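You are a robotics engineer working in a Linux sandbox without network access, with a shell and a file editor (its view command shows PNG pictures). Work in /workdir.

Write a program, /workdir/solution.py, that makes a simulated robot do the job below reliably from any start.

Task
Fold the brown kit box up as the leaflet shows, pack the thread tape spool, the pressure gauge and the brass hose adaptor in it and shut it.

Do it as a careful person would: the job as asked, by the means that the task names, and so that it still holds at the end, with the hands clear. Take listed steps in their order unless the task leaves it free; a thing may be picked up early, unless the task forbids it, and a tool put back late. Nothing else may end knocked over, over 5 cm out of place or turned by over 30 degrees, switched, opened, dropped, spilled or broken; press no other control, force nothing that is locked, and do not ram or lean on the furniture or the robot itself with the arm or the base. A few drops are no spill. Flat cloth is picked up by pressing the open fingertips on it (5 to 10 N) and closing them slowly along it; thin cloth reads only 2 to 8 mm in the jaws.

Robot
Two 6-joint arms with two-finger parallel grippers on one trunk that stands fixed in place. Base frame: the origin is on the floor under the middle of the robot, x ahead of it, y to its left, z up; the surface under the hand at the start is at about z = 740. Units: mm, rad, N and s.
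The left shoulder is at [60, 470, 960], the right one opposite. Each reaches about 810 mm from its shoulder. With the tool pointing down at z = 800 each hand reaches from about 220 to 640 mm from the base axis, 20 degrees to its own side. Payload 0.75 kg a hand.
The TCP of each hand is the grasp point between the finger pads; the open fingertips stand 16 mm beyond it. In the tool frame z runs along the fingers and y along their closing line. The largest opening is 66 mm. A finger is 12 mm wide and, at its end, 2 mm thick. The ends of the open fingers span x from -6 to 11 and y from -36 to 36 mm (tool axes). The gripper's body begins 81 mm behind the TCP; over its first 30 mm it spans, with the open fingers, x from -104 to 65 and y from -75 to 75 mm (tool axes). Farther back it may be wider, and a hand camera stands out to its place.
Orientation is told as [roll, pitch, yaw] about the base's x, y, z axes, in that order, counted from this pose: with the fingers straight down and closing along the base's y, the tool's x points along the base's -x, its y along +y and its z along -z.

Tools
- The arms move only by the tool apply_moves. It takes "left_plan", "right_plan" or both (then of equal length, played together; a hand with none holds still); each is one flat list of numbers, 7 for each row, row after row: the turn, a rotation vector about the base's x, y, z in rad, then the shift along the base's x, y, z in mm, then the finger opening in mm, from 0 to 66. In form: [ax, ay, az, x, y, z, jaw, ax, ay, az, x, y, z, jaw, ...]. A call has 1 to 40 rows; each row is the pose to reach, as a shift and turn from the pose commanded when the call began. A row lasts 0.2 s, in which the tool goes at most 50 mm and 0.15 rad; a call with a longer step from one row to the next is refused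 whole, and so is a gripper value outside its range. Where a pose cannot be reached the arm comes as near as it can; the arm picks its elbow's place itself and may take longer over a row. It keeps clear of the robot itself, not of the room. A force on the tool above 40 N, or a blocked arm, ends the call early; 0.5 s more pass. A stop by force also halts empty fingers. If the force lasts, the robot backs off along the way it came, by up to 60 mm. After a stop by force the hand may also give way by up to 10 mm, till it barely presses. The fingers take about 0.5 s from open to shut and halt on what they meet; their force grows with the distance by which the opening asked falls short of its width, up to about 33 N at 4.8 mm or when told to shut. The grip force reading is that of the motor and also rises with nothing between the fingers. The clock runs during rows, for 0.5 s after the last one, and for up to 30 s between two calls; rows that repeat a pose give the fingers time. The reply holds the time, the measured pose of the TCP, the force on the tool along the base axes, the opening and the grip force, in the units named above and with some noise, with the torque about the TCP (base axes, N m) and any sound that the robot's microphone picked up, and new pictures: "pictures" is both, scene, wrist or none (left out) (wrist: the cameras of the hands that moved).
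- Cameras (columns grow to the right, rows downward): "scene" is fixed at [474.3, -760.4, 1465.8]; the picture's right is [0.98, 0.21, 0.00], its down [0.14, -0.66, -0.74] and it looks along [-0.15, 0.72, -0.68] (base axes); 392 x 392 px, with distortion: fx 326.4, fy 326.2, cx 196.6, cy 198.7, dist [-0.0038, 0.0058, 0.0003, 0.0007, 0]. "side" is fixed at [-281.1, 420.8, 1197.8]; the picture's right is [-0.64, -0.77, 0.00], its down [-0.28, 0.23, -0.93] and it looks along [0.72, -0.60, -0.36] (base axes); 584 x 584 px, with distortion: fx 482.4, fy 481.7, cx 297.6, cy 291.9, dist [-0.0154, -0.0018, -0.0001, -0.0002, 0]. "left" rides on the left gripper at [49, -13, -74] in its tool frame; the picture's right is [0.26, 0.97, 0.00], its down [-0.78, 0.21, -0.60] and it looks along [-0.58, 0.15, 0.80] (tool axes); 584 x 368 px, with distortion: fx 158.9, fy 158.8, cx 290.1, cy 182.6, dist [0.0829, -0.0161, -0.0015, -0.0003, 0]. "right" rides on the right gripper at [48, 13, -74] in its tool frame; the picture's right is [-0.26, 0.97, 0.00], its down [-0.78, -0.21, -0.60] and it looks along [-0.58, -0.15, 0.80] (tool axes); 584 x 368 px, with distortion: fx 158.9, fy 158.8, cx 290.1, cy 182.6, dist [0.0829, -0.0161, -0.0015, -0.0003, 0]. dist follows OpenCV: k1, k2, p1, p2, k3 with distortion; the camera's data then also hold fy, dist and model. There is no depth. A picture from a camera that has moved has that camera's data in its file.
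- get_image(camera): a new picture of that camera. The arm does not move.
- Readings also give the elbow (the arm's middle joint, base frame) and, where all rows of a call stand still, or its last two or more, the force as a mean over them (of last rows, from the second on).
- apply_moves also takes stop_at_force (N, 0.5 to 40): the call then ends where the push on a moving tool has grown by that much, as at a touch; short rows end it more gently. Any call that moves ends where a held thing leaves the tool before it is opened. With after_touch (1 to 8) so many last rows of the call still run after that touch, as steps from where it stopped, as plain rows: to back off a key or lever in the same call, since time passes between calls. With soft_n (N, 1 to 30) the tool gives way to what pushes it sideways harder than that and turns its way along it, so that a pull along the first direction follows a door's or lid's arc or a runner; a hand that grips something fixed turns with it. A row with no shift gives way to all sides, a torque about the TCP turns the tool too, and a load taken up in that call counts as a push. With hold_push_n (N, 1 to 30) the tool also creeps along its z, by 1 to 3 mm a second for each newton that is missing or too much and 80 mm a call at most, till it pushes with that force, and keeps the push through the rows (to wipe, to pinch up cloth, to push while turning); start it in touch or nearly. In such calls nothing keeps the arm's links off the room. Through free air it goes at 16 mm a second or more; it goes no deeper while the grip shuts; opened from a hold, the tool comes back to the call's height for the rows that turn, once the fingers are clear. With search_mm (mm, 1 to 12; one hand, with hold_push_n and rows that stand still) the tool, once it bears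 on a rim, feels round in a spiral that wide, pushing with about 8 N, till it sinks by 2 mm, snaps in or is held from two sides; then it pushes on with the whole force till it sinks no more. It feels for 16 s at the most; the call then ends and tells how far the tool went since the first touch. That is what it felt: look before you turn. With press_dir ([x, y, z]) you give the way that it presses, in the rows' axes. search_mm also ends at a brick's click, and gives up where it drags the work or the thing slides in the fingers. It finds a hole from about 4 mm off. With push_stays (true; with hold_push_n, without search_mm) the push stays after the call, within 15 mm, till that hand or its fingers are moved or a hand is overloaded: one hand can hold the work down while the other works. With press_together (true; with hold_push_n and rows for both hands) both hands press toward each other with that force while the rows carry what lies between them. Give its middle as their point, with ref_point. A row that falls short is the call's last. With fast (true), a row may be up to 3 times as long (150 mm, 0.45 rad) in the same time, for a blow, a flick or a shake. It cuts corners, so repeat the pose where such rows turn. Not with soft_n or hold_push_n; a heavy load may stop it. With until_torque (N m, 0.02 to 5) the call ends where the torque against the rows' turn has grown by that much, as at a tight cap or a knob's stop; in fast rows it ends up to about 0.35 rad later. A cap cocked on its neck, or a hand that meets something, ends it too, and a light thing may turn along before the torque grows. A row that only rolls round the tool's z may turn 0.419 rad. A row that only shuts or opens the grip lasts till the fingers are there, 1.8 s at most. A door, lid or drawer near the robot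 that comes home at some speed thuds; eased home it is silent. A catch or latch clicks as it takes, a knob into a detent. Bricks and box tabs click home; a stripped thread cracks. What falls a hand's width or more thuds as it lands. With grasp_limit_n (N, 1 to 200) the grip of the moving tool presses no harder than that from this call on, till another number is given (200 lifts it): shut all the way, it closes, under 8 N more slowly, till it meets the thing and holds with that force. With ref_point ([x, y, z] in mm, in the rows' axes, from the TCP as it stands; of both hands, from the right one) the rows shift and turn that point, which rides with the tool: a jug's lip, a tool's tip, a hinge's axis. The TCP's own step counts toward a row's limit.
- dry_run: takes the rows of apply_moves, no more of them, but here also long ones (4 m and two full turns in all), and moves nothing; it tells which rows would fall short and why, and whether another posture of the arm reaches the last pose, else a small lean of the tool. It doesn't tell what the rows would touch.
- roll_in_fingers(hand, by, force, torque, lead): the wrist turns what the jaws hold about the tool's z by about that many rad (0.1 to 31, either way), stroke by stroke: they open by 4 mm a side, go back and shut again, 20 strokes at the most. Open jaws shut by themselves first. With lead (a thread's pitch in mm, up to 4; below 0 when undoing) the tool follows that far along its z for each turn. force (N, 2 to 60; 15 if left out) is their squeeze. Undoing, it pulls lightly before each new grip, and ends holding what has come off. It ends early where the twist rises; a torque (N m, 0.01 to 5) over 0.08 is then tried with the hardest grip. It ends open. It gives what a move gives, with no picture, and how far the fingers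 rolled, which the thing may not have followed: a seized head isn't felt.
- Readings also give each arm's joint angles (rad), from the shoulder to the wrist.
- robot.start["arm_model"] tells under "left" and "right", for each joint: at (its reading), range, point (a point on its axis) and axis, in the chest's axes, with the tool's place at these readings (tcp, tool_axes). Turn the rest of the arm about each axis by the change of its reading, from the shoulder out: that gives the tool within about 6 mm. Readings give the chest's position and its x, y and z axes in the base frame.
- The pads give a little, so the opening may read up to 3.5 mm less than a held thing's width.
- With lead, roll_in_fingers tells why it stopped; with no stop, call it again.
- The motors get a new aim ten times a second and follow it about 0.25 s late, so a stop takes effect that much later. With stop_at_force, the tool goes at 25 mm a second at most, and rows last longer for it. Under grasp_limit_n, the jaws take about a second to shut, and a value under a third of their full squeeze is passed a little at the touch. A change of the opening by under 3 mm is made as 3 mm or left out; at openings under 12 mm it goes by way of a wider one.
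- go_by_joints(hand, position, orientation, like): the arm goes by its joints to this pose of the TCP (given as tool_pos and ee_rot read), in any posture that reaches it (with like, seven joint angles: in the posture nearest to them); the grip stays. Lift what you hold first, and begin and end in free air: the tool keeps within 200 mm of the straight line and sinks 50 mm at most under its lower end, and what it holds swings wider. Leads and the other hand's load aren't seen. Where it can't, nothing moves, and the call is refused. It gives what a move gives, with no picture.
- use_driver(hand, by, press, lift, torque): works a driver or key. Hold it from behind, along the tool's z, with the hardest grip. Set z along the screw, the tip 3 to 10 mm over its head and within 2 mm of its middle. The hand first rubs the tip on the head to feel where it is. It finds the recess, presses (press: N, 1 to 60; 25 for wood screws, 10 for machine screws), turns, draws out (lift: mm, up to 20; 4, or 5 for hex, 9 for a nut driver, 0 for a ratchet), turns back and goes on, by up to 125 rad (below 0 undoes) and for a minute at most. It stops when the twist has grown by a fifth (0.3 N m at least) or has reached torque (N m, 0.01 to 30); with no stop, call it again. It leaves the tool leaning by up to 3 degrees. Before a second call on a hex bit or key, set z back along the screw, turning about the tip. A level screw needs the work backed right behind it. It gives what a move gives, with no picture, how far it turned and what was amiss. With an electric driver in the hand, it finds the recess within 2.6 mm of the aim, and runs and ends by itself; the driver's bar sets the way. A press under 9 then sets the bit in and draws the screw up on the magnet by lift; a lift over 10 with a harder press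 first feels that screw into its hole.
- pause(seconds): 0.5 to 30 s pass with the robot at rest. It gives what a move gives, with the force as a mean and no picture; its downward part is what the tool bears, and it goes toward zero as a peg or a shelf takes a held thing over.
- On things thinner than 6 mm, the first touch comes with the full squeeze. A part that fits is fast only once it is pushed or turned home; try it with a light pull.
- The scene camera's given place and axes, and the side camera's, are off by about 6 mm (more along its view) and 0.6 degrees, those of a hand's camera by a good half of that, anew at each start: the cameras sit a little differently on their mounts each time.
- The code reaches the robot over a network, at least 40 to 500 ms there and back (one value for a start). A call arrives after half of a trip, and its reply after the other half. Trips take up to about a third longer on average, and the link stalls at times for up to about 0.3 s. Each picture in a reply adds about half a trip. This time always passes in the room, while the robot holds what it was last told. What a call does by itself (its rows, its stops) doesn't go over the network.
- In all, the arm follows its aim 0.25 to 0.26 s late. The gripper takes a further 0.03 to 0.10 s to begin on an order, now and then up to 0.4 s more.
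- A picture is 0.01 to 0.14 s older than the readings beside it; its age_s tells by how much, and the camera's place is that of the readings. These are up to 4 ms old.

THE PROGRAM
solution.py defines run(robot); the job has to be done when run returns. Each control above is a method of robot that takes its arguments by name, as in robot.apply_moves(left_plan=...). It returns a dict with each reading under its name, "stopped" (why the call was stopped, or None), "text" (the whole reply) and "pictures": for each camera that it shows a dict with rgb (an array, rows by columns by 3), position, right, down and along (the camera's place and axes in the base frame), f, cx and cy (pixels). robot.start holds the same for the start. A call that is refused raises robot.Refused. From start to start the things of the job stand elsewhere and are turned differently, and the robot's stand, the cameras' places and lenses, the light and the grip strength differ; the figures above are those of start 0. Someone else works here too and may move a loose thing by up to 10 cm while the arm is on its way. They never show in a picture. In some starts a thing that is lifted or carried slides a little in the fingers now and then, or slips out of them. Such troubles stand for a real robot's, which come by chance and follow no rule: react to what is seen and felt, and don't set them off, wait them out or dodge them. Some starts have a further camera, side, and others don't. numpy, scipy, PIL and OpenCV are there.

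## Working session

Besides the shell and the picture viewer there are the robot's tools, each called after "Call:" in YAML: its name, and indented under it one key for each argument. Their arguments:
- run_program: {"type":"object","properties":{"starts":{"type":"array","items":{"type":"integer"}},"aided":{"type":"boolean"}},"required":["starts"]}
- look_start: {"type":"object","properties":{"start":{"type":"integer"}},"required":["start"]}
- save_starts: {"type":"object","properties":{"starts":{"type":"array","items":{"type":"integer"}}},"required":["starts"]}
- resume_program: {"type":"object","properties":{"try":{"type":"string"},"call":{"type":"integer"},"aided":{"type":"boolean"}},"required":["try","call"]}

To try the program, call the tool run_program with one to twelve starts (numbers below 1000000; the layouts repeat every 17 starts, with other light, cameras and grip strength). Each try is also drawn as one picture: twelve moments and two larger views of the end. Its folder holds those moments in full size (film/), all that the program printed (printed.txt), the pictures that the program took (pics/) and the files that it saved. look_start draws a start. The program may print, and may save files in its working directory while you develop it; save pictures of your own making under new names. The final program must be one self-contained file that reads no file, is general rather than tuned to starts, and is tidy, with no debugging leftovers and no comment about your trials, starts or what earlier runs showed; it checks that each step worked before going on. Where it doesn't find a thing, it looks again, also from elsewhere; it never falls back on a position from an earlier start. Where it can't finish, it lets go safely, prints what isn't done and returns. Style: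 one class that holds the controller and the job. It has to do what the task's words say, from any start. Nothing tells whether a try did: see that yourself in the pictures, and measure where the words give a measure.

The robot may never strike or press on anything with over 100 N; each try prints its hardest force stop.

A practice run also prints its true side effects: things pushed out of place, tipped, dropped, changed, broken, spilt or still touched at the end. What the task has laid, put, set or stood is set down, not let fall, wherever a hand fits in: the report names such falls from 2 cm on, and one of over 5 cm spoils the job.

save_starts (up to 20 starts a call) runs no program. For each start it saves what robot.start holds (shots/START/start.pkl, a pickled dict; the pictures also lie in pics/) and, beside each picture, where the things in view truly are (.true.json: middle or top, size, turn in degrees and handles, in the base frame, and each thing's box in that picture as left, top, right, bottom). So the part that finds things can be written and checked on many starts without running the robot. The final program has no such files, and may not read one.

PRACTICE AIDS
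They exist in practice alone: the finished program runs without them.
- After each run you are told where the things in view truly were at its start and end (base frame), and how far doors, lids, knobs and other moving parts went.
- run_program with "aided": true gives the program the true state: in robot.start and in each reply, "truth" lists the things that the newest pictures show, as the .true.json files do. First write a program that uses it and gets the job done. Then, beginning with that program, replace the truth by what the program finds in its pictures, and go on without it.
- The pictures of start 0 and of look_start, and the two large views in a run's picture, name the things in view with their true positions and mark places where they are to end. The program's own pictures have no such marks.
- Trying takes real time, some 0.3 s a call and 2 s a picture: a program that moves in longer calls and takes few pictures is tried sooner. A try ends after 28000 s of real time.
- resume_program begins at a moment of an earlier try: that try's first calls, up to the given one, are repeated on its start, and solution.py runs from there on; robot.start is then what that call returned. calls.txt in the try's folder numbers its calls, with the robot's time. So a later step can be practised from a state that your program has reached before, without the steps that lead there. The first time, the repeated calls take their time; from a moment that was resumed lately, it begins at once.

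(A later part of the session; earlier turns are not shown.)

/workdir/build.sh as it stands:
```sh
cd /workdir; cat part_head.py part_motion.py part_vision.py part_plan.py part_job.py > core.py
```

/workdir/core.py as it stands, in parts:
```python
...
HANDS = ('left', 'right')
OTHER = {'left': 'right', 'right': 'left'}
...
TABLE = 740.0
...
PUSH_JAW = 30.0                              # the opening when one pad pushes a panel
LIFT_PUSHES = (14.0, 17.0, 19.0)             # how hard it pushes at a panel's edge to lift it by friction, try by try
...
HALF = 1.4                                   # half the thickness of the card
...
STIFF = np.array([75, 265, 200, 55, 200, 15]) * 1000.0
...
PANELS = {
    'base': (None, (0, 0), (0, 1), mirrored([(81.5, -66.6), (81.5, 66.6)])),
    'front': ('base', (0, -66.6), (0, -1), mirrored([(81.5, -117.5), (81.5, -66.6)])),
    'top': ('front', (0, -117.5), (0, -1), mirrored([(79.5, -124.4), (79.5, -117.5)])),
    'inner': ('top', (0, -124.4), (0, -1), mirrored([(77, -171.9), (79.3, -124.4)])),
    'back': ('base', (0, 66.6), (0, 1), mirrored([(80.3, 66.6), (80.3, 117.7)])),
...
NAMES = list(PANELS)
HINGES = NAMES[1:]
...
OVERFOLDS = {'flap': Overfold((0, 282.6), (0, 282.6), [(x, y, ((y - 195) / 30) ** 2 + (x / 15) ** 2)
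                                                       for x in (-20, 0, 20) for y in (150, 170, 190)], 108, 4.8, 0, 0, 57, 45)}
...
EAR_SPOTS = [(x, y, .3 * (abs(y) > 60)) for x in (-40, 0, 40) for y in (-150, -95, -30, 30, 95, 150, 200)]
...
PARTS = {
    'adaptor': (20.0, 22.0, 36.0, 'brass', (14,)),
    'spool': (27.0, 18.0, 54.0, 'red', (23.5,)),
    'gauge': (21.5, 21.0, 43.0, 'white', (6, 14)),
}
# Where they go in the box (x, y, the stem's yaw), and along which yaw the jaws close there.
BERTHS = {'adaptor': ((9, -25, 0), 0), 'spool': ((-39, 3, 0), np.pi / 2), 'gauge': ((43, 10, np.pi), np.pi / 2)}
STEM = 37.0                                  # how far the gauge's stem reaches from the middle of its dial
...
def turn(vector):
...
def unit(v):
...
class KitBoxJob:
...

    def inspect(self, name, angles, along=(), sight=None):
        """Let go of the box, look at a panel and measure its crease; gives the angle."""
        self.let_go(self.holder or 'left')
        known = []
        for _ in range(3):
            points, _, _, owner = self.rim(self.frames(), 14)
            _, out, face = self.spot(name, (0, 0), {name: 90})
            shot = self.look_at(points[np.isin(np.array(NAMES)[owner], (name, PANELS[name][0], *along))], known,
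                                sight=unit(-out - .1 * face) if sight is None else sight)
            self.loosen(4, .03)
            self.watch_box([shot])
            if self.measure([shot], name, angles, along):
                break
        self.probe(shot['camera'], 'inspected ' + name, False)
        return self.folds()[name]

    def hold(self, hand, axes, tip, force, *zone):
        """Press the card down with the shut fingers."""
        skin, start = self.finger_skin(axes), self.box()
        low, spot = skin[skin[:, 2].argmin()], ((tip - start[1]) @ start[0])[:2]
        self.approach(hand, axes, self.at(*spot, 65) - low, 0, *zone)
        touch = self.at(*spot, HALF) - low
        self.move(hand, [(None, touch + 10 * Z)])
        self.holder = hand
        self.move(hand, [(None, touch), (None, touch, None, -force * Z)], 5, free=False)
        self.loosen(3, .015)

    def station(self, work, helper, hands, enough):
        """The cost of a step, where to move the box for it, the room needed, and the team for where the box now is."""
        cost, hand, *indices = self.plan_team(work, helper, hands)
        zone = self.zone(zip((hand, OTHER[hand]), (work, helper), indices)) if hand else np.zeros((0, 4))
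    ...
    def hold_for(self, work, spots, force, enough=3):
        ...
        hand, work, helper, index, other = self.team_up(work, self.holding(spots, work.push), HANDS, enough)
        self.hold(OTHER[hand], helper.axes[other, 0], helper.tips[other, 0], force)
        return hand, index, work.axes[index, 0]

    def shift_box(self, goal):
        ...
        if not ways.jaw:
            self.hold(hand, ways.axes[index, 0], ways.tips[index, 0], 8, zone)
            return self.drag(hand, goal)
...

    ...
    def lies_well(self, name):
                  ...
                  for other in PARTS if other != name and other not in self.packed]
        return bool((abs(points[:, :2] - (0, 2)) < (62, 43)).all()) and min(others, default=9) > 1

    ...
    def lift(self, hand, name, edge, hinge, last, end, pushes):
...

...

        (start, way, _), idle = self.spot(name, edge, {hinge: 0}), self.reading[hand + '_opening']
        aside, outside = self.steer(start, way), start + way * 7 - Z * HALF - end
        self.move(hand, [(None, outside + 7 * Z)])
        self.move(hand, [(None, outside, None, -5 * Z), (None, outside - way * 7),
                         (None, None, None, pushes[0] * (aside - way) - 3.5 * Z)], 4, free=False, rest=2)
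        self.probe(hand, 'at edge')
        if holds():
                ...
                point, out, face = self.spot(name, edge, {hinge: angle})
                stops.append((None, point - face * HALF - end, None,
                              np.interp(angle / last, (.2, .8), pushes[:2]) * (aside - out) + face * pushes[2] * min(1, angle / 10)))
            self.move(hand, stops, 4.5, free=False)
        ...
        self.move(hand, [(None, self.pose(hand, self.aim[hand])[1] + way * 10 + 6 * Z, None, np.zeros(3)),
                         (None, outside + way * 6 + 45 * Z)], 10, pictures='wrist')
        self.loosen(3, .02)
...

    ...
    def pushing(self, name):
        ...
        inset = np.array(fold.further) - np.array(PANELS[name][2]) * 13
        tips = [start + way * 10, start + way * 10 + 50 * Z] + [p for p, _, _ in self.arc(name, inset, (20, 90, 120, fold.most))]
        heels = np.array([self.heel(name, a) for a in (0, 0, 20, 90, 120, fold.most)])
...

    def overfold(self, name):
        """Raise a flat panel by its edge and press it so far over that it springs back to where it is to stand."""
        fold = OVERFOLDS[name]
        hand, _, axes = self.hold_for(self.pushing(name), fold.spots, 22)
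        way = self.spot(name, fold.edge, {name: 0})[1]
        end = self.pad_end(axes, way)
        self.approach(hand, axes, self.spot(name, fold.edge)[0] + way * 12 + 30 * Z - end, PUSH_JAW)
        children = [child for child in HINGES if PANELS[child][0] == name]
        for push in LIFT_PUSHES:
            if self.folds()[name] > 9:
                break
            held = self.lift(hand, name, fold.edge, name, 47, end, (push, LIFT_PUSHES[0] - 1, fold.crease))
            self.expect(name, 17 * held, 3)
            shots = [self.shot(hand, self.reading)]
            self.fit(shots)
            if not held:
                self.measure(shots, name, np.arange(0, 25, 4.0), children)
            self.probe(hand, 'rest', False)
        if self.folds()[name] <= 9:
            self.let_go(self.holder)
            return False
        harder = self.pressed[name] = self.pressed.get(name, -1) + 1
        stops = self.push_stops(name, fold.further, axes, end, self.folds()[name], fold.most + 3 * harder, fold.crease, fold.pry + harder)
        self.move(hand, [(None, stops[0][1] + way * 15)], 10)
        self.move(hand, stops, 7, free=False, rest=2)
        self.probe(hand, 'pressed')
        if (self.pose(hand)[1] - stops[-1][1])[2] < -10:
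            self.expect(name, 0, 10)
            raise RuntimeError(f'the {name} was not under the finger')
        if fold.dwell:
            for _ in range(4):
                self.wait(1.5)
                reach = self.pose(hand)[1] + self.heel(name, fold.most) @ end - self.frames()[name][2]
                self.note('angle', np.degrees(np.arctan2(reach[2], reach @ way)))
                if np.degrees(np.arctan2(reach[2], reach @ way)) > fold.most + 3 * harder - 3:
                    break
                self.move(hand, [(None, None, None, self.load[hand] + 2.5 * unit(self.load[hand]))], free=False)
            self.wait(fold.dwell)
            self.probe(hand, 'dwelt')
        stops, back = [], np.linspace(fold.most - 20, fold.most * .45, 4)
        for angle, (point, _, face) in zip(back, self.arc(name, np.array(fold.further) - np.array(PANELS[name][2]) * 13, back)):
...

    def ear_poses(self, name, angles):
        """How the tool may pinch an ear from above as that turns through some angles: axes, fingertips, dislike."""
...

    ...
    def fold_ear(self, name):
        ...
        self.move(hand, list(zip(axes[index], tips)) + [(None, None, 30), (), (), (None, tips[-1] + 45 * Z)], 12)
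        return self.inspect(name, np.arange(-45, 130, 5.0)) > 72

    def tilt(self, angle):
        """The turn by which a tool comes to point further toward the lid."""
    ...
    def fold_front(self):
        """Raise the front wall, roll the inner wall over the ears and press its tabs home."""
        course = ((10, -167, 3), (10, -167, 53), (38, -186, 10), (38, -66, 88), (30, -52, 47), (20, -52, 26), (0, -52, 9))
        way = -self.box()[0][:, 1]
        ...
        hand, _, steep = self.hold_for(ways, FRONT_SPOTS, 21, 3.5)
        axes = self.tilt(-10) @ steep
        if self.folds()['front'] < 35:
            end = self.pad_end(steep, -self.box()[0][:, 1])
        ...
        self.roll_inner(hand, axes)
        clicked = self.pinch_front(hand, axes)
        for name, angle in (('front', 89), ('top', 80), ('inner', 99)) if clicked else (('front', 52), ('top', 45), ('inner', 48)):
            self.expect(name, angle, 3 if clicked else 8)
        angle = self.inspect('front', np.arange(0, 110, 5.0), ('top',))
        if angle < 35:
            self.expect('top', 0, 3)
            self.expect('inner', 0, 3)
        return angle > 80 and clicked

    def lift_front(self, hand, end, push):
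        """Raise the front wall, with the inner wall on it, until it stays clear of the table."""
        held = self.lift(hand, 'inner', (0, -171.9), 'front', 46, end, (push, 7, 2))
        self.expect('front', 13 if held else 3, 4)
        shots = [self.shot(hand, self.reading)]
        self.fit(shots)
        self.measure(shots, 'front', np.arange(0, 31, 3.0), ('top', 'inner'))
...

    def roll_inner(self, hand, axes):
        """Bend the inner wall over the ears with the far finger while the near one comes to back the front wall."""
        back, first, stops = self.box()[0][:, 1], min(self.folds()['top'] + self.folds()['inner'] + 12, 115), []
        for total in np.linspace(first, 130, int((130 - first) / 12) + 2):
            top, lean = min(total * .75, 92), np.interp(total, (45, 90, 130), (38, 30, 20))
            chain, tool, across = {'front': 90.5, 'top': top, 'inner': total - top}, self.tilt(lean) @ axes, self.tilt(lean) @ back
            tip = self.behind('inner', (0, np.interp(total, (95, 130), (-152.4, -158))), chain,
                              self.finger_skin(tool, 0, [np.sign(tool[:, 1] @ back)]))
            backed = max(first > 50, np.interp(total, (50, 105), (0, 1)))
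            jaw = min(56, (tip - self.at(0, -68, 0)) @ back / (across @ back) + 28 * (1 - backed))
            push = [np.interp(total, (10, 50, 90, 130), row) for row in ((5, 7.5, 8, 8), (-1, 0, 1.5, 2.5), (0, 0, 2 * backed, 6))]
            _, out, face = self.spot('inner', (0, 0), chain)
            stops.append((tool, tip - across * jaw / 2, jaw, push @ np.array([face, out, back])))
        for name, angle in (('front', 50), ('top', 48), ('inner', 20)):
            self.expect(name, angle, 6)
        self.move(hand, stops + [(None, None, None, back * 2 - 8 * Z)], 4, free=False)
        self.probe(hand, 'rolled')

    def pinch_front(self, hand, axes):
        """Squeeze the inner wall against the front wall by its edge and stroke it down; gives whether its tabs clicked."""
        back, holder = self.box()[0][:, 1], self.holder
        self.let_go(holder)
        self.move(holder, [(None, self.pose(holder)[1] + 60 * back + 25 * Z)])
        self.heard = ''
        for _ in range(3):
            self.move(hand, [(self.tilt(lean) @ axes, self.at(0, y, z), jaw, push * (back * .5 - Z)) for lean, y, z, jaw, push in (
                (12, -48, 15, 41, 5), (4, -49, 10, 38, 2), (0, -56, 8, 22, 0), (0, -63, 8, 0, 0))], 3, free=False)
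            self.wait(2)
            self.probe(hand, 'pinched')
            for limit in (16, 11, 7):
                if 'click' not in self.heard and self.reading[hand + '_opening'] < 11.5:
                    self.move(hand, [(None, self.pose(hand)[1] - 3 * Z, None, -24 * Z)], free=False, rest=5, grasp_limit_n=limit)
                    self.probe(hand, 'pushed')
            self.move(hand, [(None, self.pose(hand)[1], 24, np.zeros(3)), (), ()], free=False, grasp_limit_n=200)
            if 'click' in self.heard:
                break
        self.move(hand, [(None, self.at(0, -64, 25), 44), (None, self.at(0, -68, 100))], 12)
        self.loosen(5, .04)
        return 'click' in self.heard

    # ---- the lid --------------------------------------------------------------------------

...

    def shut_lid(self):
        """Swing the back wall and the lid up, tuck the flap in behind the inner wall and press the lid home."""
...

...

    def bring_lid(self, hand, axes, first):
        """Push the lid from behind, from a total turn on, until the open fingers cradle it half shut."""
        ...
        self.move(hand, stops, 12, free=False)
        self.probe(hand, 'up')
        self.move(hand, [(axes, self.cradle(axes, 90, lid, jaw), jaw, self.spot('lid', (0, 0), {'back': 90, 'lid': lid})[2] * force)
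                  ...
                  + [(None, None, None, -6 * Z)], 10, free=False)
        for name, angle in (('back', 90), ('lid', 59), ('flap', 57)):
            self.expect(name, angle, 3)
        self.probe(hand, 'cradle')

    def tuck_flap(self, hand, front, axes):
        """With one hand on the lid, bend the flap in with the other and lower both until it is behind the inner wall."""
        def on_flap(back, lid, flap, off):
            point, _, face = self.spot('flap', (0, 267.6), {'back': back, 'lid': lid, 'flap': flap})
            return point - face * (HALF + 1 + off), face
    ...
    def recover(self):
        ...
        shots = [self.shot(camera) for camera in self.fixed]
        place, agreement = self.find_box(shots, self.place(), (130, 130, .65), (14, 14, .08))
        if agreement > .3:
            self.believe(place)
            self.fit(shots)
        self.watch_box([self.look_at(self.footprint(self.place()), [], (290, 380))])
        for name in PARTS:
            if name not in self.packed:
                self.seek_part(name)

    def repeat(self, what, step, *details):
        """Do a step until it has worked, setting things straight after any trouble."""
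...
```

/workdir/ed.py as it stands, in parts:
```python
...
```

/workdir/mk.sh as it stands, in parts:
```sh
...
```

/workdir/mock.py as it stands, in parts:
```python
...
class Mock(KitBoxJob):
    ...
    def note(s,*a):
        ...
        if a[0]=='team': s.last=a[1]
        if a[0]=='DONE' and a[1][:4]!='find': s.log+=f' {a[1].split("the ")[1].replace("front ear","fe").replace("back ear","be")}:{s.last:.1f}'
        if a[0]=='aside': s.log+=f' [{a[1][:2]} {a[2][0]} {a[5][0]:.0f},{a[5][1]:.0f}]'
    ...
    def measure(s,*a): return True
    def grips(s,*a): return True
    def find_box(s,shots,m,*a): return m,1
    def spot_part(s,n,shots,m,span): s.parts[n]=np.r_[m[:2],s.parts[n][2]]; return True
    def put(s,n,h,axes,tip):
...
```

View /workdir/v/b.png

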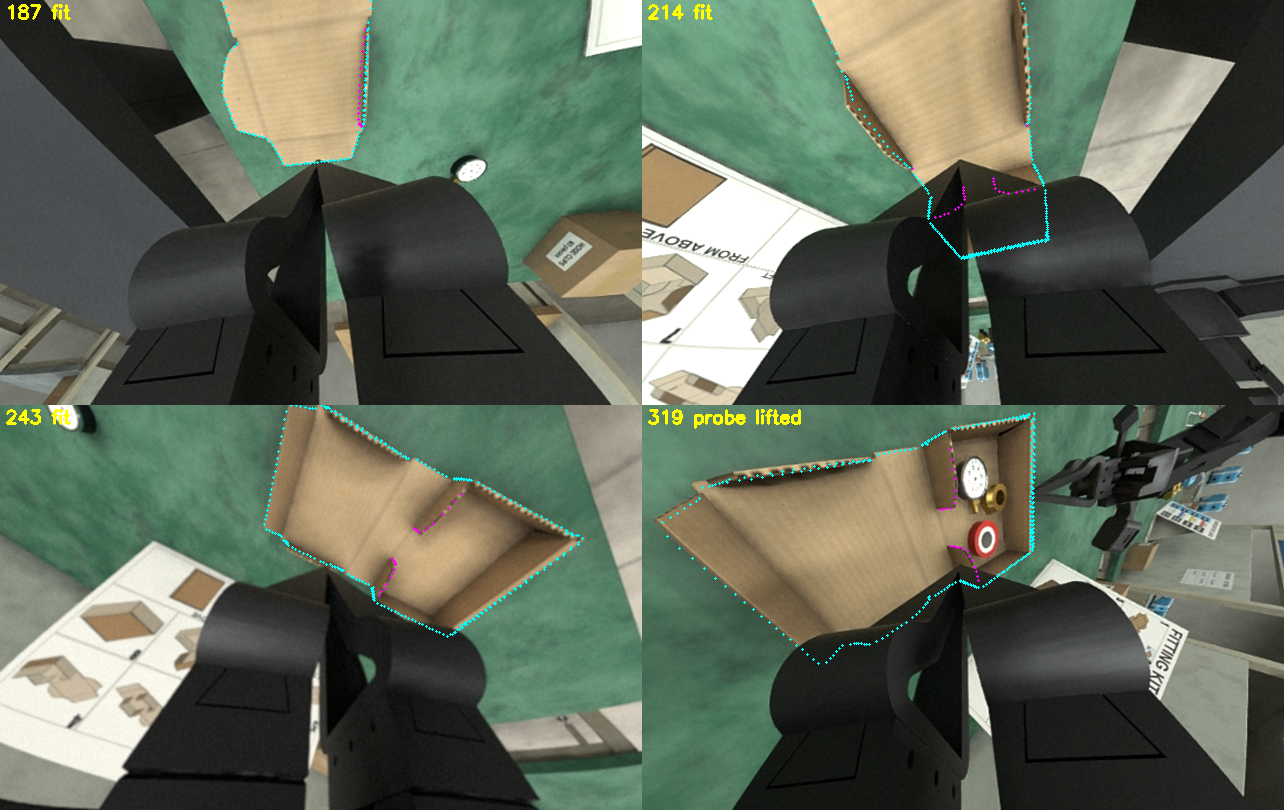

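View /workdir/v/a.png

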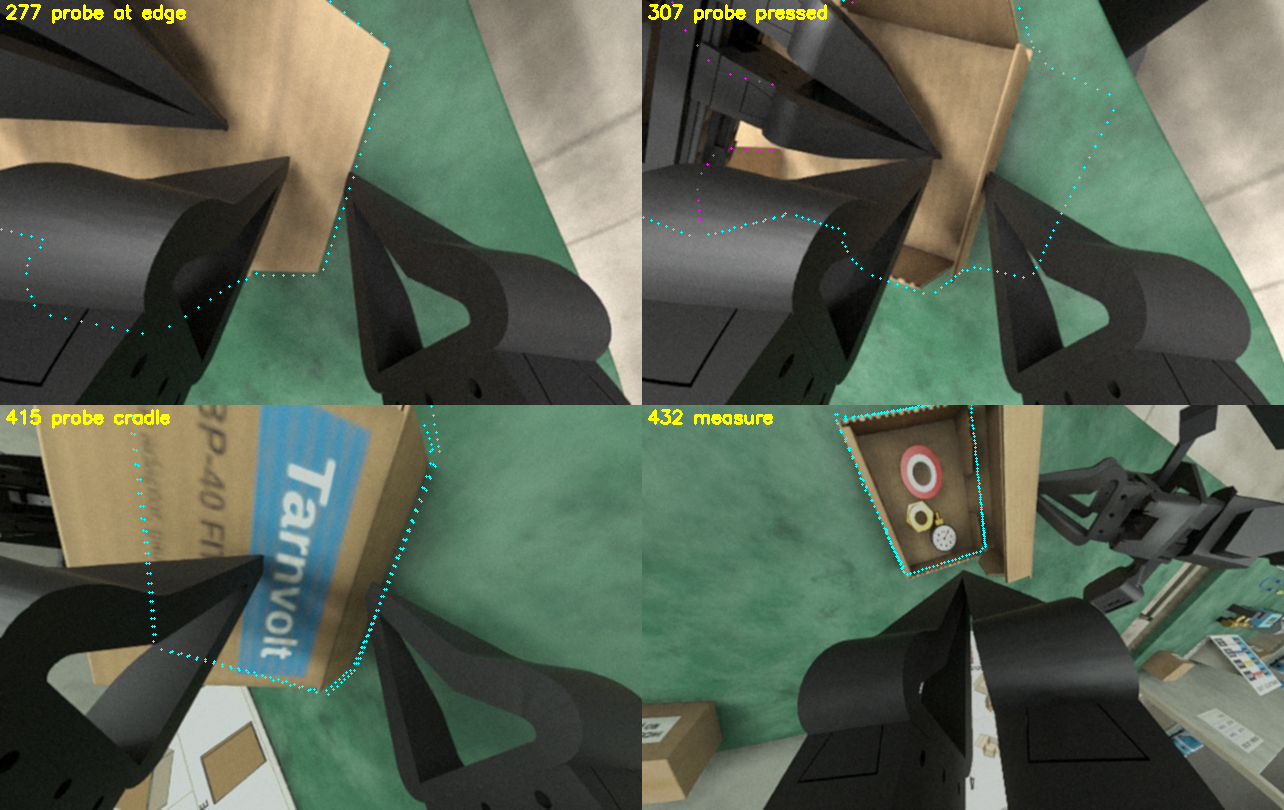

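```bash
cd /workdir
cat > e5.py <<'E'
from ed import *
sub('head',
"""BERTHS = {'adaptor': ((9, -25, 0), 0), 'spool': ((-39, 3, 0), np.pi / 2), 'gauge': ((43, 10, np.pi), np.pi / 2)}""",
"""BERTHS = {'adaptor': ((8, 30, 0), 0), 'spool': ((-38, -3, 0), np.pi / 2), 'gauge': ((42, -10, np.pi), np.pi / 2)}""")
sub('job',
# hold: come in against the push
'''    def hold(self, hand, axes, tip, force, *zone):
        """Press the card down with the shut fingers."""''',
'''    def hold(self, hand, axes, tip, force, push=np.zeros(3), *zone):
        """Press the card down with the shut fingers, coming in against a push so that the joints' friction resists it."""''',
"self.move(hand, [(None, touch + 10 * Z)])\n        self.holder = hand",
"self.move(hand, [(None, touch + 10 * Z + 5 * unit(push))])\n        self.holder = hand",
"helper.tips[other, 0], force)\n", "helper.tips[other, 0], force, work.push)\n",
"ways.tips[index, 0], 8, zone)", "ways.tips[index, 0], 8, np.zeros(3), zone)",
# lies_well
"return bool((abs(points[:, :2] - (0, 2)) < (62, 43)).all()) and min(others, default=9) > 1",
"return bool((abs(points[:, :2] - (0, 5)) < (63, 47)).all()) and min(others, default=9) > -3",
# lift
'''        aside, outside = self.steer(start, way), start + way * 7 - Z * HALF - end
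        self.move(hand, [(None, outside + 7 * Z)])
''','''        aside, outside = self.steer(start, way), start + way * 7 - Z * HALF - end
        self.move(hand, [(None, outside + 7 * Z)])
        J = self.jacobian(hand, self.aim[hand])[:3]
        pushes = np.minimum(pushes, 68 / np.linalg.norm(J @ (way @ J / STIFF)))
''',
"stops.append((None, point - face * HALF - end, None,\n                              np.interp(angle / last",
"stops.append((None, point - face * HALF - out * min(4, angle / 7) - end, None,\n                              np.interp(angle / last",
"(None, outside + way * 6 + 45 * Z)], 10, pictures='wrist')","(None, outside + way * 28 + 45 * Z)], 10, pictures='wrist')",
"tips = [start + way * 10, start + way * 10 + 50 * Z] +","tips = [start + way * 10, start + way * 35 + 45 * Z] +",
"((10, -167, 3), (10, -167, 53), (38, -186, 10), (38, -66, 88), (30, -52, 47), (20, -52, 26), (0, -52, 9))",
"((10, -167, 3), (10, -192, 48), (38, -186, 10), (38, -66, 88), (30, -47, 42), (20, -47, 29), (0, -56, 12))",
)
between('job','    def inspect(self, name','    def hold(self','''    def inspect(self, name, angles, along=(), sight=None):
        """Let go of the box, look at a panel and measure its crease; gives the angle."""
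        self.let_go(self.holder or 'left')
        known = []
        for _ in range(3):
            points, _, _, owner = self.rim(self.frames(), 14)
            _, out, face = self.spot(name, (0, 0), {name: 90})
            shot = self.look_at(points[np.isin(np.array(NAMES)[owner], (name, PANELS[name][0], *along))], known,
                                sight=unit(-out - (.45 if 'wing' in name else .1) * face) if sight is None else sight)
            self.loosen(4, .03)
            self.watch_box([shot])
            if self.measure([shot], name, angles, along):
                break
        else:
            if np.subtract(*self.evidence([shot], names=(name, *along))) < 1:
                raise RuntimeError(f'the {name} cannot be made out')
        self.probe(shot['camera'], 'inspected ' + name, False)
        return self.folds()[name]

    def stands(self, name):
        """Whether a side, an ear, a wing or the flap is seen to stand as it should."""
        if name not in OVERFOLDS:
            return self.inspect(name, np.arange(-45, 130, 5.0)) > 72
        ears = [ear for ear in HINGES if PANELS[ear][0] == name]
        angle = self.inspect(name, np.arange(0, 130, 5.0), ears)
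        for ear in ears:
            self.expect(ear, np.interp(angle, (83, 96), (0, -46)), 7)
        return angle > OVERFOLDS[name].least

''')
between('job','    def overfold(self, name):','    def ear_poses(','''    def overfold(self, name):
        """Raise a flat panel by its edge and press it so far over that it springs back to where it is to stand."""
        fold = OVERFOLDS[name]
        hand, _, axes = self.hold_for(self.pushing(name), fold.spots, 22)
        start, way, _ = self.spot(name, fold.edge, {name: 0})
        end = self.pad_end(axes, way)
        self.approach(hand, axes, start + way * 14 + Z * (self.spot(name, fold.edge)[0][2] - TABLE + 30) - end, PUSH_JAW)
        ears = [ear for ear in HINGES if PANELS[ear][0] == name]
        for push in LIFT_PUSHES:
            if self.folds()[name] > 9:
                break
            held = self.lift(hand, name, fold.edge, name, 46, end, (push, 9, fold.crease))
            self.expect(name, 17 * held, 3)
            shots = [self.shot(hand, self.reading)]
            self.fit(shots)
            self.measure(shots, name, np.arange(0, 61, 4.0), ears)
            self.probe(hand, 'rest', False)
        if self.folds()[name] <= 9:
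            self.let_go(self.holder)
            return False
        self.press_over(hand, name, axes, end)
        for ear in ears:
            self.expect(ear, -30, 10)
        return self.stands(name)

    def press_over(self, hand, name, axes, end):
        """Get the pad under a raised panel, press it over until the finger's place tells that it is far enough, and leave."""
        fold, way = OVERFOLDS[name], self.spot(name, (0, 0), {name: 0})[1]
        harder = self.pressed[name] = self.pressed.get(name, -1) + 1
        goal, first = fold.most + 3 * harder, min(self.folds()[name], 60) * .8
        stops = self.push_stops(name, fold.further, axes, end, first, goal - 22 * (not fold.dwell), fold.crease, fold.pry * (1 + harder / 8))
        self.move(hand, [(None, stops[0][1] + way * 15)], 10)
        self.expect(name, fold.rest, 6)
        self.move(hand, stops, 7, free=False, rest=2)
        self.probe(hand, 'pressed')
        if (self.pose(hand)[1] - stops[-1][1])[2] < -10:
            raise RuntimeError(f'the {name} was not under the finger')
        (hinge, axis), pad = self.frames()[name][2:], stops[-1][0] @ axes.T @ end
        for _ in range(4):
            if fold.dwell:
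                self.wait(1.5)
            reach = self.pose(hand)[1] + pad - hinge
            missing = goal - np.degrees(np.arctan2(reach[2], reach @ way))
            self.note('angle', goal - missing)
            if missing < 3:
                break
            swing = turn(axis * np.radians(min(missing, 14)) * (not fold.pry))
            self.move(hand, [(None, hinge + swing @ (self.pose(hand, self.aim[hand])[1] + pad - hinge) - pad, None,
                              swing @ self.load[hand] + .3 * fold.pry * unit(self.load[hand]))], 4, free=False, rest=2)
        if fold.dwell:
            self.wait(fold.dwell)
        self.probe(hand, 'dwelt')
        stops, back = [], np.linspace(fold.most - 20, fold.most * .45, 4)
        for angle, (point, _, face) in zip(back, self.arc(name, np.array(fold.further) - np.array(PANELS[name][2]) * 13, back)):
            heel = self.heel(name, angle)
            stops.append((heel @ axes, point - face * 6 - heel @ end, None, np.zeros(3)))
        self.move(hand, stops + [(None, stops[-1][1] + 40 * Z)], 12)

''')
sub('job',"        return self.inspect(name, np.arange(-45, 130, 5.0)) > 72\n\n    def tilt","        return self.stands(name)\n\n    def tilt",
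'''        clicked = self.pinch_front(hand, axes)
        for name, angle in (('front', 89), ('top', 80), ('inner', 99)) if clicked else (('front', 52), ('top', 45), ('inner', 48)):
            self.expect(name, angle, 3 if clicked else 8)
        angle = self.inspect('front', np.arange(0, 110, 5.0), ('top',))
        if angle < 35:
            self.expect('top', 0, 3)
            self.expect('inner', 0, 3)
        return angle > 80 and clicked
''','''        self.pinch_front(hand, axes)
        return self.front_is_locked()

    def front_is_locked(self):
        """Whether the tabs have clicked and the front wall is seen to stand by itself."""
        if 'click' in self.heard:
            for name, angle in (('front', 89), ('top', 80), ('inner', 99)):
                self.expect(name, angle, 3)
        angle = self.inspect('front', np.arange(0, 110, 5.0), ('top',))
        if angle < 80:
            self.heard = ''
            for name in ('top', 'inner'):
                self.expect(name, 50 * (angle > 35), 8)
        return 'click' in self.heard
''',
"        axes = self.tilt(-10) @ steep\n","        axes, self.heard = self.tilt(-10) @ steep, ''\n")
between('job','    def roll_inner(self','    # ---- the lid ---','''    def roll_inner(self, hand, axes):
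        """Bend the inner wall over the ears with the far finger while the near one comes to back the front wall."""
        back, first, stops = self.box()[0][:, 1], min(self.folds()['top'] + self.folds()['inner'] + 12, 102), []
        for total in np.linspace(first, 114, int((114 - first) / 12) + 2):
            top, lean = min(total * .8, 94), np.interp(total, (45, 90, 114), (38, 29, 20))
            chain, tool, across = {'front': 90.5, 'top': top, 'inner': total - top}, self.tilt(lean) @ axes, self.tilt(lean) @ back
            tip = self.behind('inner', (0, np.interp(total, (45, 90), (-154, -158))), chain,
                              self.finger_skin(tool, 0, [np.sign(tool[:, 1] @ back)]))
            backed = max(first > 50, np.interp(total, (50, 105), (0, 1)))
            jaw = min(56, (tip - self.at(0, -68, 0)) @ back / (across @ back) + 28 * (1 - backed))
            push = [np.interp(total, (10, 50, 90, 114), row) for row in ((5, 7.5, 7.5, 7), (-1, 0, 1.5, 1.5), (0, 0, 2 * backed, 3))]
            _, out, face = self.spot('inner', (0, 0), chain)
            stops.append((tool, tip - across * jaw / 2, jaw, push @ np.array([face, out, back])))
        for name, angle in (('front', 50), ('top', 48), ('inner', 20)):
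            self.expect(name, angle, 6)
        self.move(hand, stops + [(None, None, None, back - 6 * Z)], 4, free=False)
        self.probe(hand, 'rolled')

    def pinch_front(self, hand, axes):
        """Squeeze the inner wall against the front wall, high enough for its tabs to clear the base, and stroke it down."""
        def astride(lean, jaw, push):
            return self.tilt(lean) @ axes, self.at(0, -68, 21) + self.tilt(lean) @ back * max(jaw, 8) / 2, jaw, -push * Z

        back, holder = self.box()[0][:, 1], self.holder
        self.let_go(holder)
        self.move(holder, [(None, self.pose(holder)[1] + 60 * back + 25 * Z)])
        self.probe(hand, 'alone')
        self.move(hand, [astride(13, 40, 5), astride(6, 34, 4)], 3, free=False, rest=0)
        self.probe(hand, 'straight')
        self.expect('inner', 48, 8)
        self.move(hand, [astride(0, 24, 3), astride(0, 0, 2)], 3, free=False)
        self.wait(2)
        self.probe(hand, 'pinched')
        for push in (13, 23):
            if self.reading[hand + '_opening'] > 11.5:
                self.move(hand, [(None, self.pose(hand)[1], None, -push * Z)], free=False, rest=8)
                self.probe(hand, 'eased')
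        for limit in (16, 11, 7):
            if 'click' not in self.heard:
                self.move(hand, [(None, self.pose(hand)[1] - 3 * Z, None, -24 * Z)], free=False, rest=5, grasp_limit_n=limit)
                self.probe(hand, 'pushed')
        self.move(hand, [(None, self.pose(hand)[1], 24, np.zeros(3)), (), ()], free=False, grasp_limit_n=200)
        self.move(hand, [(None, self.pose(hand)[1] - 6 * back, 66), (), (), (None, self.at(0, -72, 110))], 12)
        self.loosen(5, .04)

''')
between('job','    def shut_lid(self):','    def bring_lid(self','''    def flap_poses(self, axes, totals):
        """The tool's axes and fingertips as they pinch the flap while the lid is turned up by some angles."""
        return [(self.tilt(self.folds()['flap'] + total - 48) @ axes, self.spot('flap', (0, 266), self.lid_chain(total))[0]) for total in totals]

    def shut_lid(self):
        """Swing the back wall and the lid up, tuck the flap in behind the inner wall and press the lid home."""
        options = [(aside, roll) for aside in range(-24, 25, 8) for roll in (0, 180)]
        dislike = np.array([(aside / 18) ** 2 for aside, _ in options])
        rear, fore = (self.box()[0] @ np.array([leaning(toward, lean, roll) @ about(1, np.radians(aside)) for aside, roll in options])
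                      for toward, lean in ((-90, 42), (90, 50)))
        poses = [(rear, self.at(0, y, z)) for y, z in ((280, 5), (90, 150), (48, 55), (46, 32))]
        tools, tips = zip(*poses, *self.flap_poses(rear, (0, 48) if self.folds()['back'] < 8 else ()))
        hand, rear, fore, index, other = self.team_up(track(np.stack(tools, 1), tips, 30, dislike),
                                                      track(fore, [self.at(0, y, z) for y, z in ((-66, 53), (-108, 125), (-27, 59))], 8, dislike))
        front, axes = OTHER[hand], rear.axes[index, 0]
        self.approach(front, fore.axes[other, 0], self.at(0, -84, 85), 8)
        self.move(front, [(None, self.at(0, -68, 62))])
        self.holder = front
        self.move(front, [(None, self.at(0, -65.5, 51)), (None, None, None, -14 * Z)], 4, free=False)
        if self.folds()['back'] < 8:
            self.raise_lid(hand, axes)
        self.bring_lid(hand, axes)
        self.holder = None
        self.move(front, [(None, self.at(0, -68, 55), None, np.zeros(3)), (None, self.at(0, -105, 65), 0)], 12, rest=0)
        self.tuck_flap(hand, front, axes)
        return self.lid_is_shut()

    def lid_is_shut(self):
        """Look at the box from beside the lid and take the lid to stand as the picture bears out best."""
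        states = [{'back': back, 'lid': lid, 'flap': 86 if lid > 85 else self.folds()['flap'] if back < 40 else 58} for back, lid in (
            (88, 93), (88, 82), (88, 70), (88, 56), (88, 42), (50, 50), (50, 38), (50, 26), (50, 12), (36, 3), (24, 1), (13, 1), (0, 0))]
        known, scores = [], np.zeros(len(states))
        for sight in ((-.7, .3, -1), (.7, .3, -1), (0, .7, -1)):
            shot = self.look_at(np.array([self.at(*corner) for corner in grid((-80, 80), (-70, 120), (0, 80))]), known,
                                (260, 330), unit(self.box()[0] @ sight))
            self.loosen(4, .03)
            state, doubt, fits = self.state.copy(), self.doubt.copy(), []
            for i, folds in enumerate(states):
                self.state, self.doubt = state.copy(), doubt.copy()
                for name, angle in folds.items():
                    self.expect(name, angle, 2)
                self.fit([shot], (10, 5, 2.5))
                borne, denied = self.evidence([shot])
                scores[i] += borne - 2 * denied
                fits.append((self.state, self.doubt))
            self.state, self.doubt = fits[scores.argmax()]
            self.note('lid', scores, self.true_folds())
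            self.watch_box([shot])
            if len(known) > 1 and abs(scores[0] - scores[1:].max()) > 6:
                break
        return scores.argmax() == 0

    @staticmethod
    def lid_chain(total):
        """How the creases of back wall and lid share a turn."""
        lid = max(total - 90, min(total * .28, 12))
        return {'back': total - lid, 'lid': lid}

    def raise_lid(self, hand, axes):
        """Pinch the flap and turn the lid up by it, far enough that it stays clear of the table."""
        tool, tip = self.flap_poses(axes, [0])[0]
        self.approach(hand, tool, tip - 50 * tool[:, 2], 28)
        poses = self.flap_poses(axes, (*range(0, 53, 4), 44, 36, 28, 22))
        self.move(hand, poses[:1], 10)
        self.move(hand, [(None, None, 12), (None, None, 0), (), ()], free=False)
        self.probe(hand, 'pinched')
        self.expect('back', 17, 5)
        self.move(hand, poses, 12, free=False)
        self.probe(hand, 'lifted')
        tool, tip = poses[-1]
        self.move(hand, [(None, None, 36), (), (), (None, tip - 45 * tool[:, 2])], 12, pictures='wrist')
        self.loosen(3, .02)
        self.measure([self.shot(hand, self.reading)], 'back', np.arange(0, 37, 3.0), ('lid', 'flap', 'wing+', 'wing-'))
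        self.probe(hand, 'rest', False)
        if self.folds()['back'] < 8:
            raise RuntimeError('the lid did not come up')

''')
between('job','    def bring_lid(self','        self.probe(hand, \'up\')','''    def bring_lid(self, hand, axes):
        """Get behind the raised lid and push it on until the open fingers cradle it half shut."""
        first, stops = int(min(self.folds()['back'] + self.folds()['lid'] - 8, 100)), []
        for total in (*range(first, 105, 10), 110):
            face = self.spot('lid', (0, 228), self.lid_chain(total))[2]
            y = np.interp(total, (10, 40, 80, 110), (234, 224, 215, 175))
            stops.append((axes, self.behind('lid', (0, y), self.lid_chain(total), self.finger_skin(axes)), None,
                          face * 280 / (y - 117.7 + 51 * (total < 95))))
        away = self.box()[0] @ [0, 1, .1]
        self.approach(hand, axes, stops[0][1] + 55 * away, 0)
        for name, angle in (('back', 50), ('lid', 12)):
            self.expect(name, max(angle, self.folds()[name]), 6)
        self.move(hand, [(None, stops[0][1])] + stops, 12, free=False)
''')
sub('job',"""        for name, angle in (('back', 90), ('lid', 59), ('flap', 57)):
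            self.expect(name, angle, 3)
        self.probe(hand, 'cradle')
""","""        self.probe(hand, 'cradle')
        if (self.pose(hand)[1] - self.pose(hand, self.aim[hand])[1])[2] > 6:
            raise RuntimeError('the lid is blocked')
        for name, angle in (('back', 90), ('lid', 59), ('flap', self.folds()['flap'])):
            self.expect(name, angle, 3)
""",
"""        place, agreement = self.find_box(shots, self.place(), (130, 130, .65), (14, 14, .08))
        if agreement > .3:
            self.believe(place)
            self.fit(shots)
""","""        place, agreement = self.find_box(shots, self.place(), (130, 130, .65), (14, 14, .08))
        if agreement < .5 * len(shots):
            place, agreement = max((place, agreement), self.find_box(shots, [420, 50, 0], (200, 400, np.pi), (20, 20, np.pi / 24)),
                                   key=lambda found: found[1])
        if agreement > .3:
            self.believe(place)
            self.fit(shots)
""")
between('job','    def repeat(self, what',None,'''    def repeat(self, what, step, check, *details):
        """Do a step until it has worked; after any trouble set things straight and check how far it got."""
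        if what in self.done: return  # dev
        trouble = False
        for _ in range(7):
            try:
                if trouble:
                    self.recover()
                if trouble and check and check(*details) or step(*details):
                    self.done.append(what)
                    self.note('DONE', what)
                    self.keep(what)
                    return
                trouble = False
                self.note('AGAIN', what)
            except (RuntimeError, self.robot.Refused) as error:
                print(f'While trying to {what}: {error}.')
                trouble = True
        raise RuntimeError(f'could not {what}')

    def in_turn(self, names, ways, spots, step):
        """Fold some panels, each time the one that is easiest to get at, and see that the first ones have stayed so."""
        left = list(names)
        left = [name for name in left if f'fold the {name}' not in self.done]  # dev
        name = names[-1]  # dev
        while left:
            name = min(left, key=lambda n: self.plan_team(ways(n), self.holding(spots(n), ways(n).push))[0])
            self.repeat(f'fold the {name}', step, self.stands, name)
            left.remove(name)
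        for other in names:
            if other != name:
                self.repeat(f'keep the {other} up', lambda n: self.stands(n) or step(n), None, other)

    def work(self):
        self.repeat('find the things', lambda: self.survey() or True, None)
        self.in_turn(('side-', 'side+'), self.pushing, lambda name: OVERFOLDS[name].spots, self.overfold)
        self.in_turn([name for name in HINGES if 'ear' in name], self.turning, lambda name: EAR_SPOTS, self.fold_ear)
        self.repeat('lock the front wall', self.fold_front, self.front_is_locked)
        self.repeat('fold the flap', self.overfold, self.stands, 'flap')
        self.in_turn(('wing-', 'wing+'), self.pushing, lambda name: OVERFOLDS[name].spots, self.overfold)
        for name in PARTS:
            self.repeat(f'pack the {name}', self.pack, None, name)
        self.repeat('shut the lid', self.shut_lid, self.lid_is_shut)
        for hand in HANDS:
            self.park(hand)
''')
E
python3 e5.py && sh build.sh && python3 - <<'E'
import re
s=open('/workdir/mock.py').read()
s=s.replace("    def grips(s,*a): return True","    def grips(s,*a): return True\n    def evidence(s,*a,**k): return 99,0\n    def true_folds(s): return {}")
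s=s.replace("a[1][:4]!='find'","a[1][:4] not in('find','keep')")
open('/workdir/mock.py','w').write(s)
E
sh mk.sh "[0,2,13]" "[9,3,16]"
```

```text
0 61s sim 718s  side+:2.4 >l(376,161,189) side-:1.1 fe-:1.1 be+:1.9 >l(438,192,159) fe+:0.5 be-:1.9 >l(407,99,174) front wall:2.2 flap:4.6 wing-:1.6 >l(407,192,204) wing+:2.3 >l(376,-56,219) adaptor:0.2 spool:0.2 [ga r 581,-360] gauge:0.1 >r(438,6,189) lid:0.7
2 43s sim 648s  side+:1.5 >l(487,31,7) side-:0.9 >l(394,0,-23) fe+:0.5 be-:1.3 fe-:2.8 >r(363,31,-8) be+:0.6 front wall:2.5 >r(363,-62,7) flap:4.4 wing+:1.5 >r(487,-62,52) wing-:5.5 >r(425,-93,22) adaptor:0.1 spool:0.2 gauge:0.1 lid:1.6
While trying to pack the adaptor: the adaptor is out of reach.
13 64s sim 686s  [ga l 380,-123] >l(392,152,40) side-:2.5 [ad l 360,640] >l(454,98,85) side+:1.0 fe+:0.8 >l(392,98,40) be+:0.6 fe-:1.2 >l(423,67,40) be-:0.9 >l(392,98,25) front wall:3.6 [sp r 621,-340] >l(578,-26,70) flap:5.5 wing+:1.1 >r(516,36,85) [ga r 560,-240] >l(547,36,100) wing-:2.3 >l(423,-57,10) [ad l 259,22] FAILED 
9 49s sim 674s  >l(463,16,-5) side-:1.4 >l(427,-15,-50) side+:1.6 be-:0.5 fe-:0.8 fe+:1.0 >l(396,78,-5) be+:1.1 >l(365,47,-5) front wall:2.7 >l(427,-46,10) flap:3.3 wing+:1.3 >r(427,-108,-5) wing-:6.1 adaptor:0.2 spool:0.2 gauge:0.0 lid:2.1
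3 47s sim 828s  [ga r 582,-280] [ad r 520,-200] [sp l 361,-81] >l(415,117,63) side-:1.1 >l(445,119,93) side+:1.1 fe+:0.7 >l(414,119,48) be+:0.8 be-:1.6 >l(414,57,48) fe-:1.0 >l(445,57,33) front wall:3.0 >r(507,-67,33) flap:5.5 wing+:1.6 [sp l 541,240] >r(476,-5,48) wing-:4.7 >r(445,-98,48) adaptor:0.2 [sp l 300,-1] spool:0.4 gauge:2.2 >r(445,-36,3) lid:0.6
While trying to pack the adaptor: the adaptor is out of reach.
16 68s sim 563s  >l(399,98,5) side+:1.4 >l(456,41,5) side-:1.7 >l(394,-21,-10) fe+:0.5 >r(363,10,5) be+:0.6 >l(425,10,35) fe-:0.8 be-:0.7 front wall:2.8 flap:4.2 wing+:1.5 >r(487,-21,50) >l(487,10,50) wing-:4.1 >l(425,-83,20) FAILED 
```

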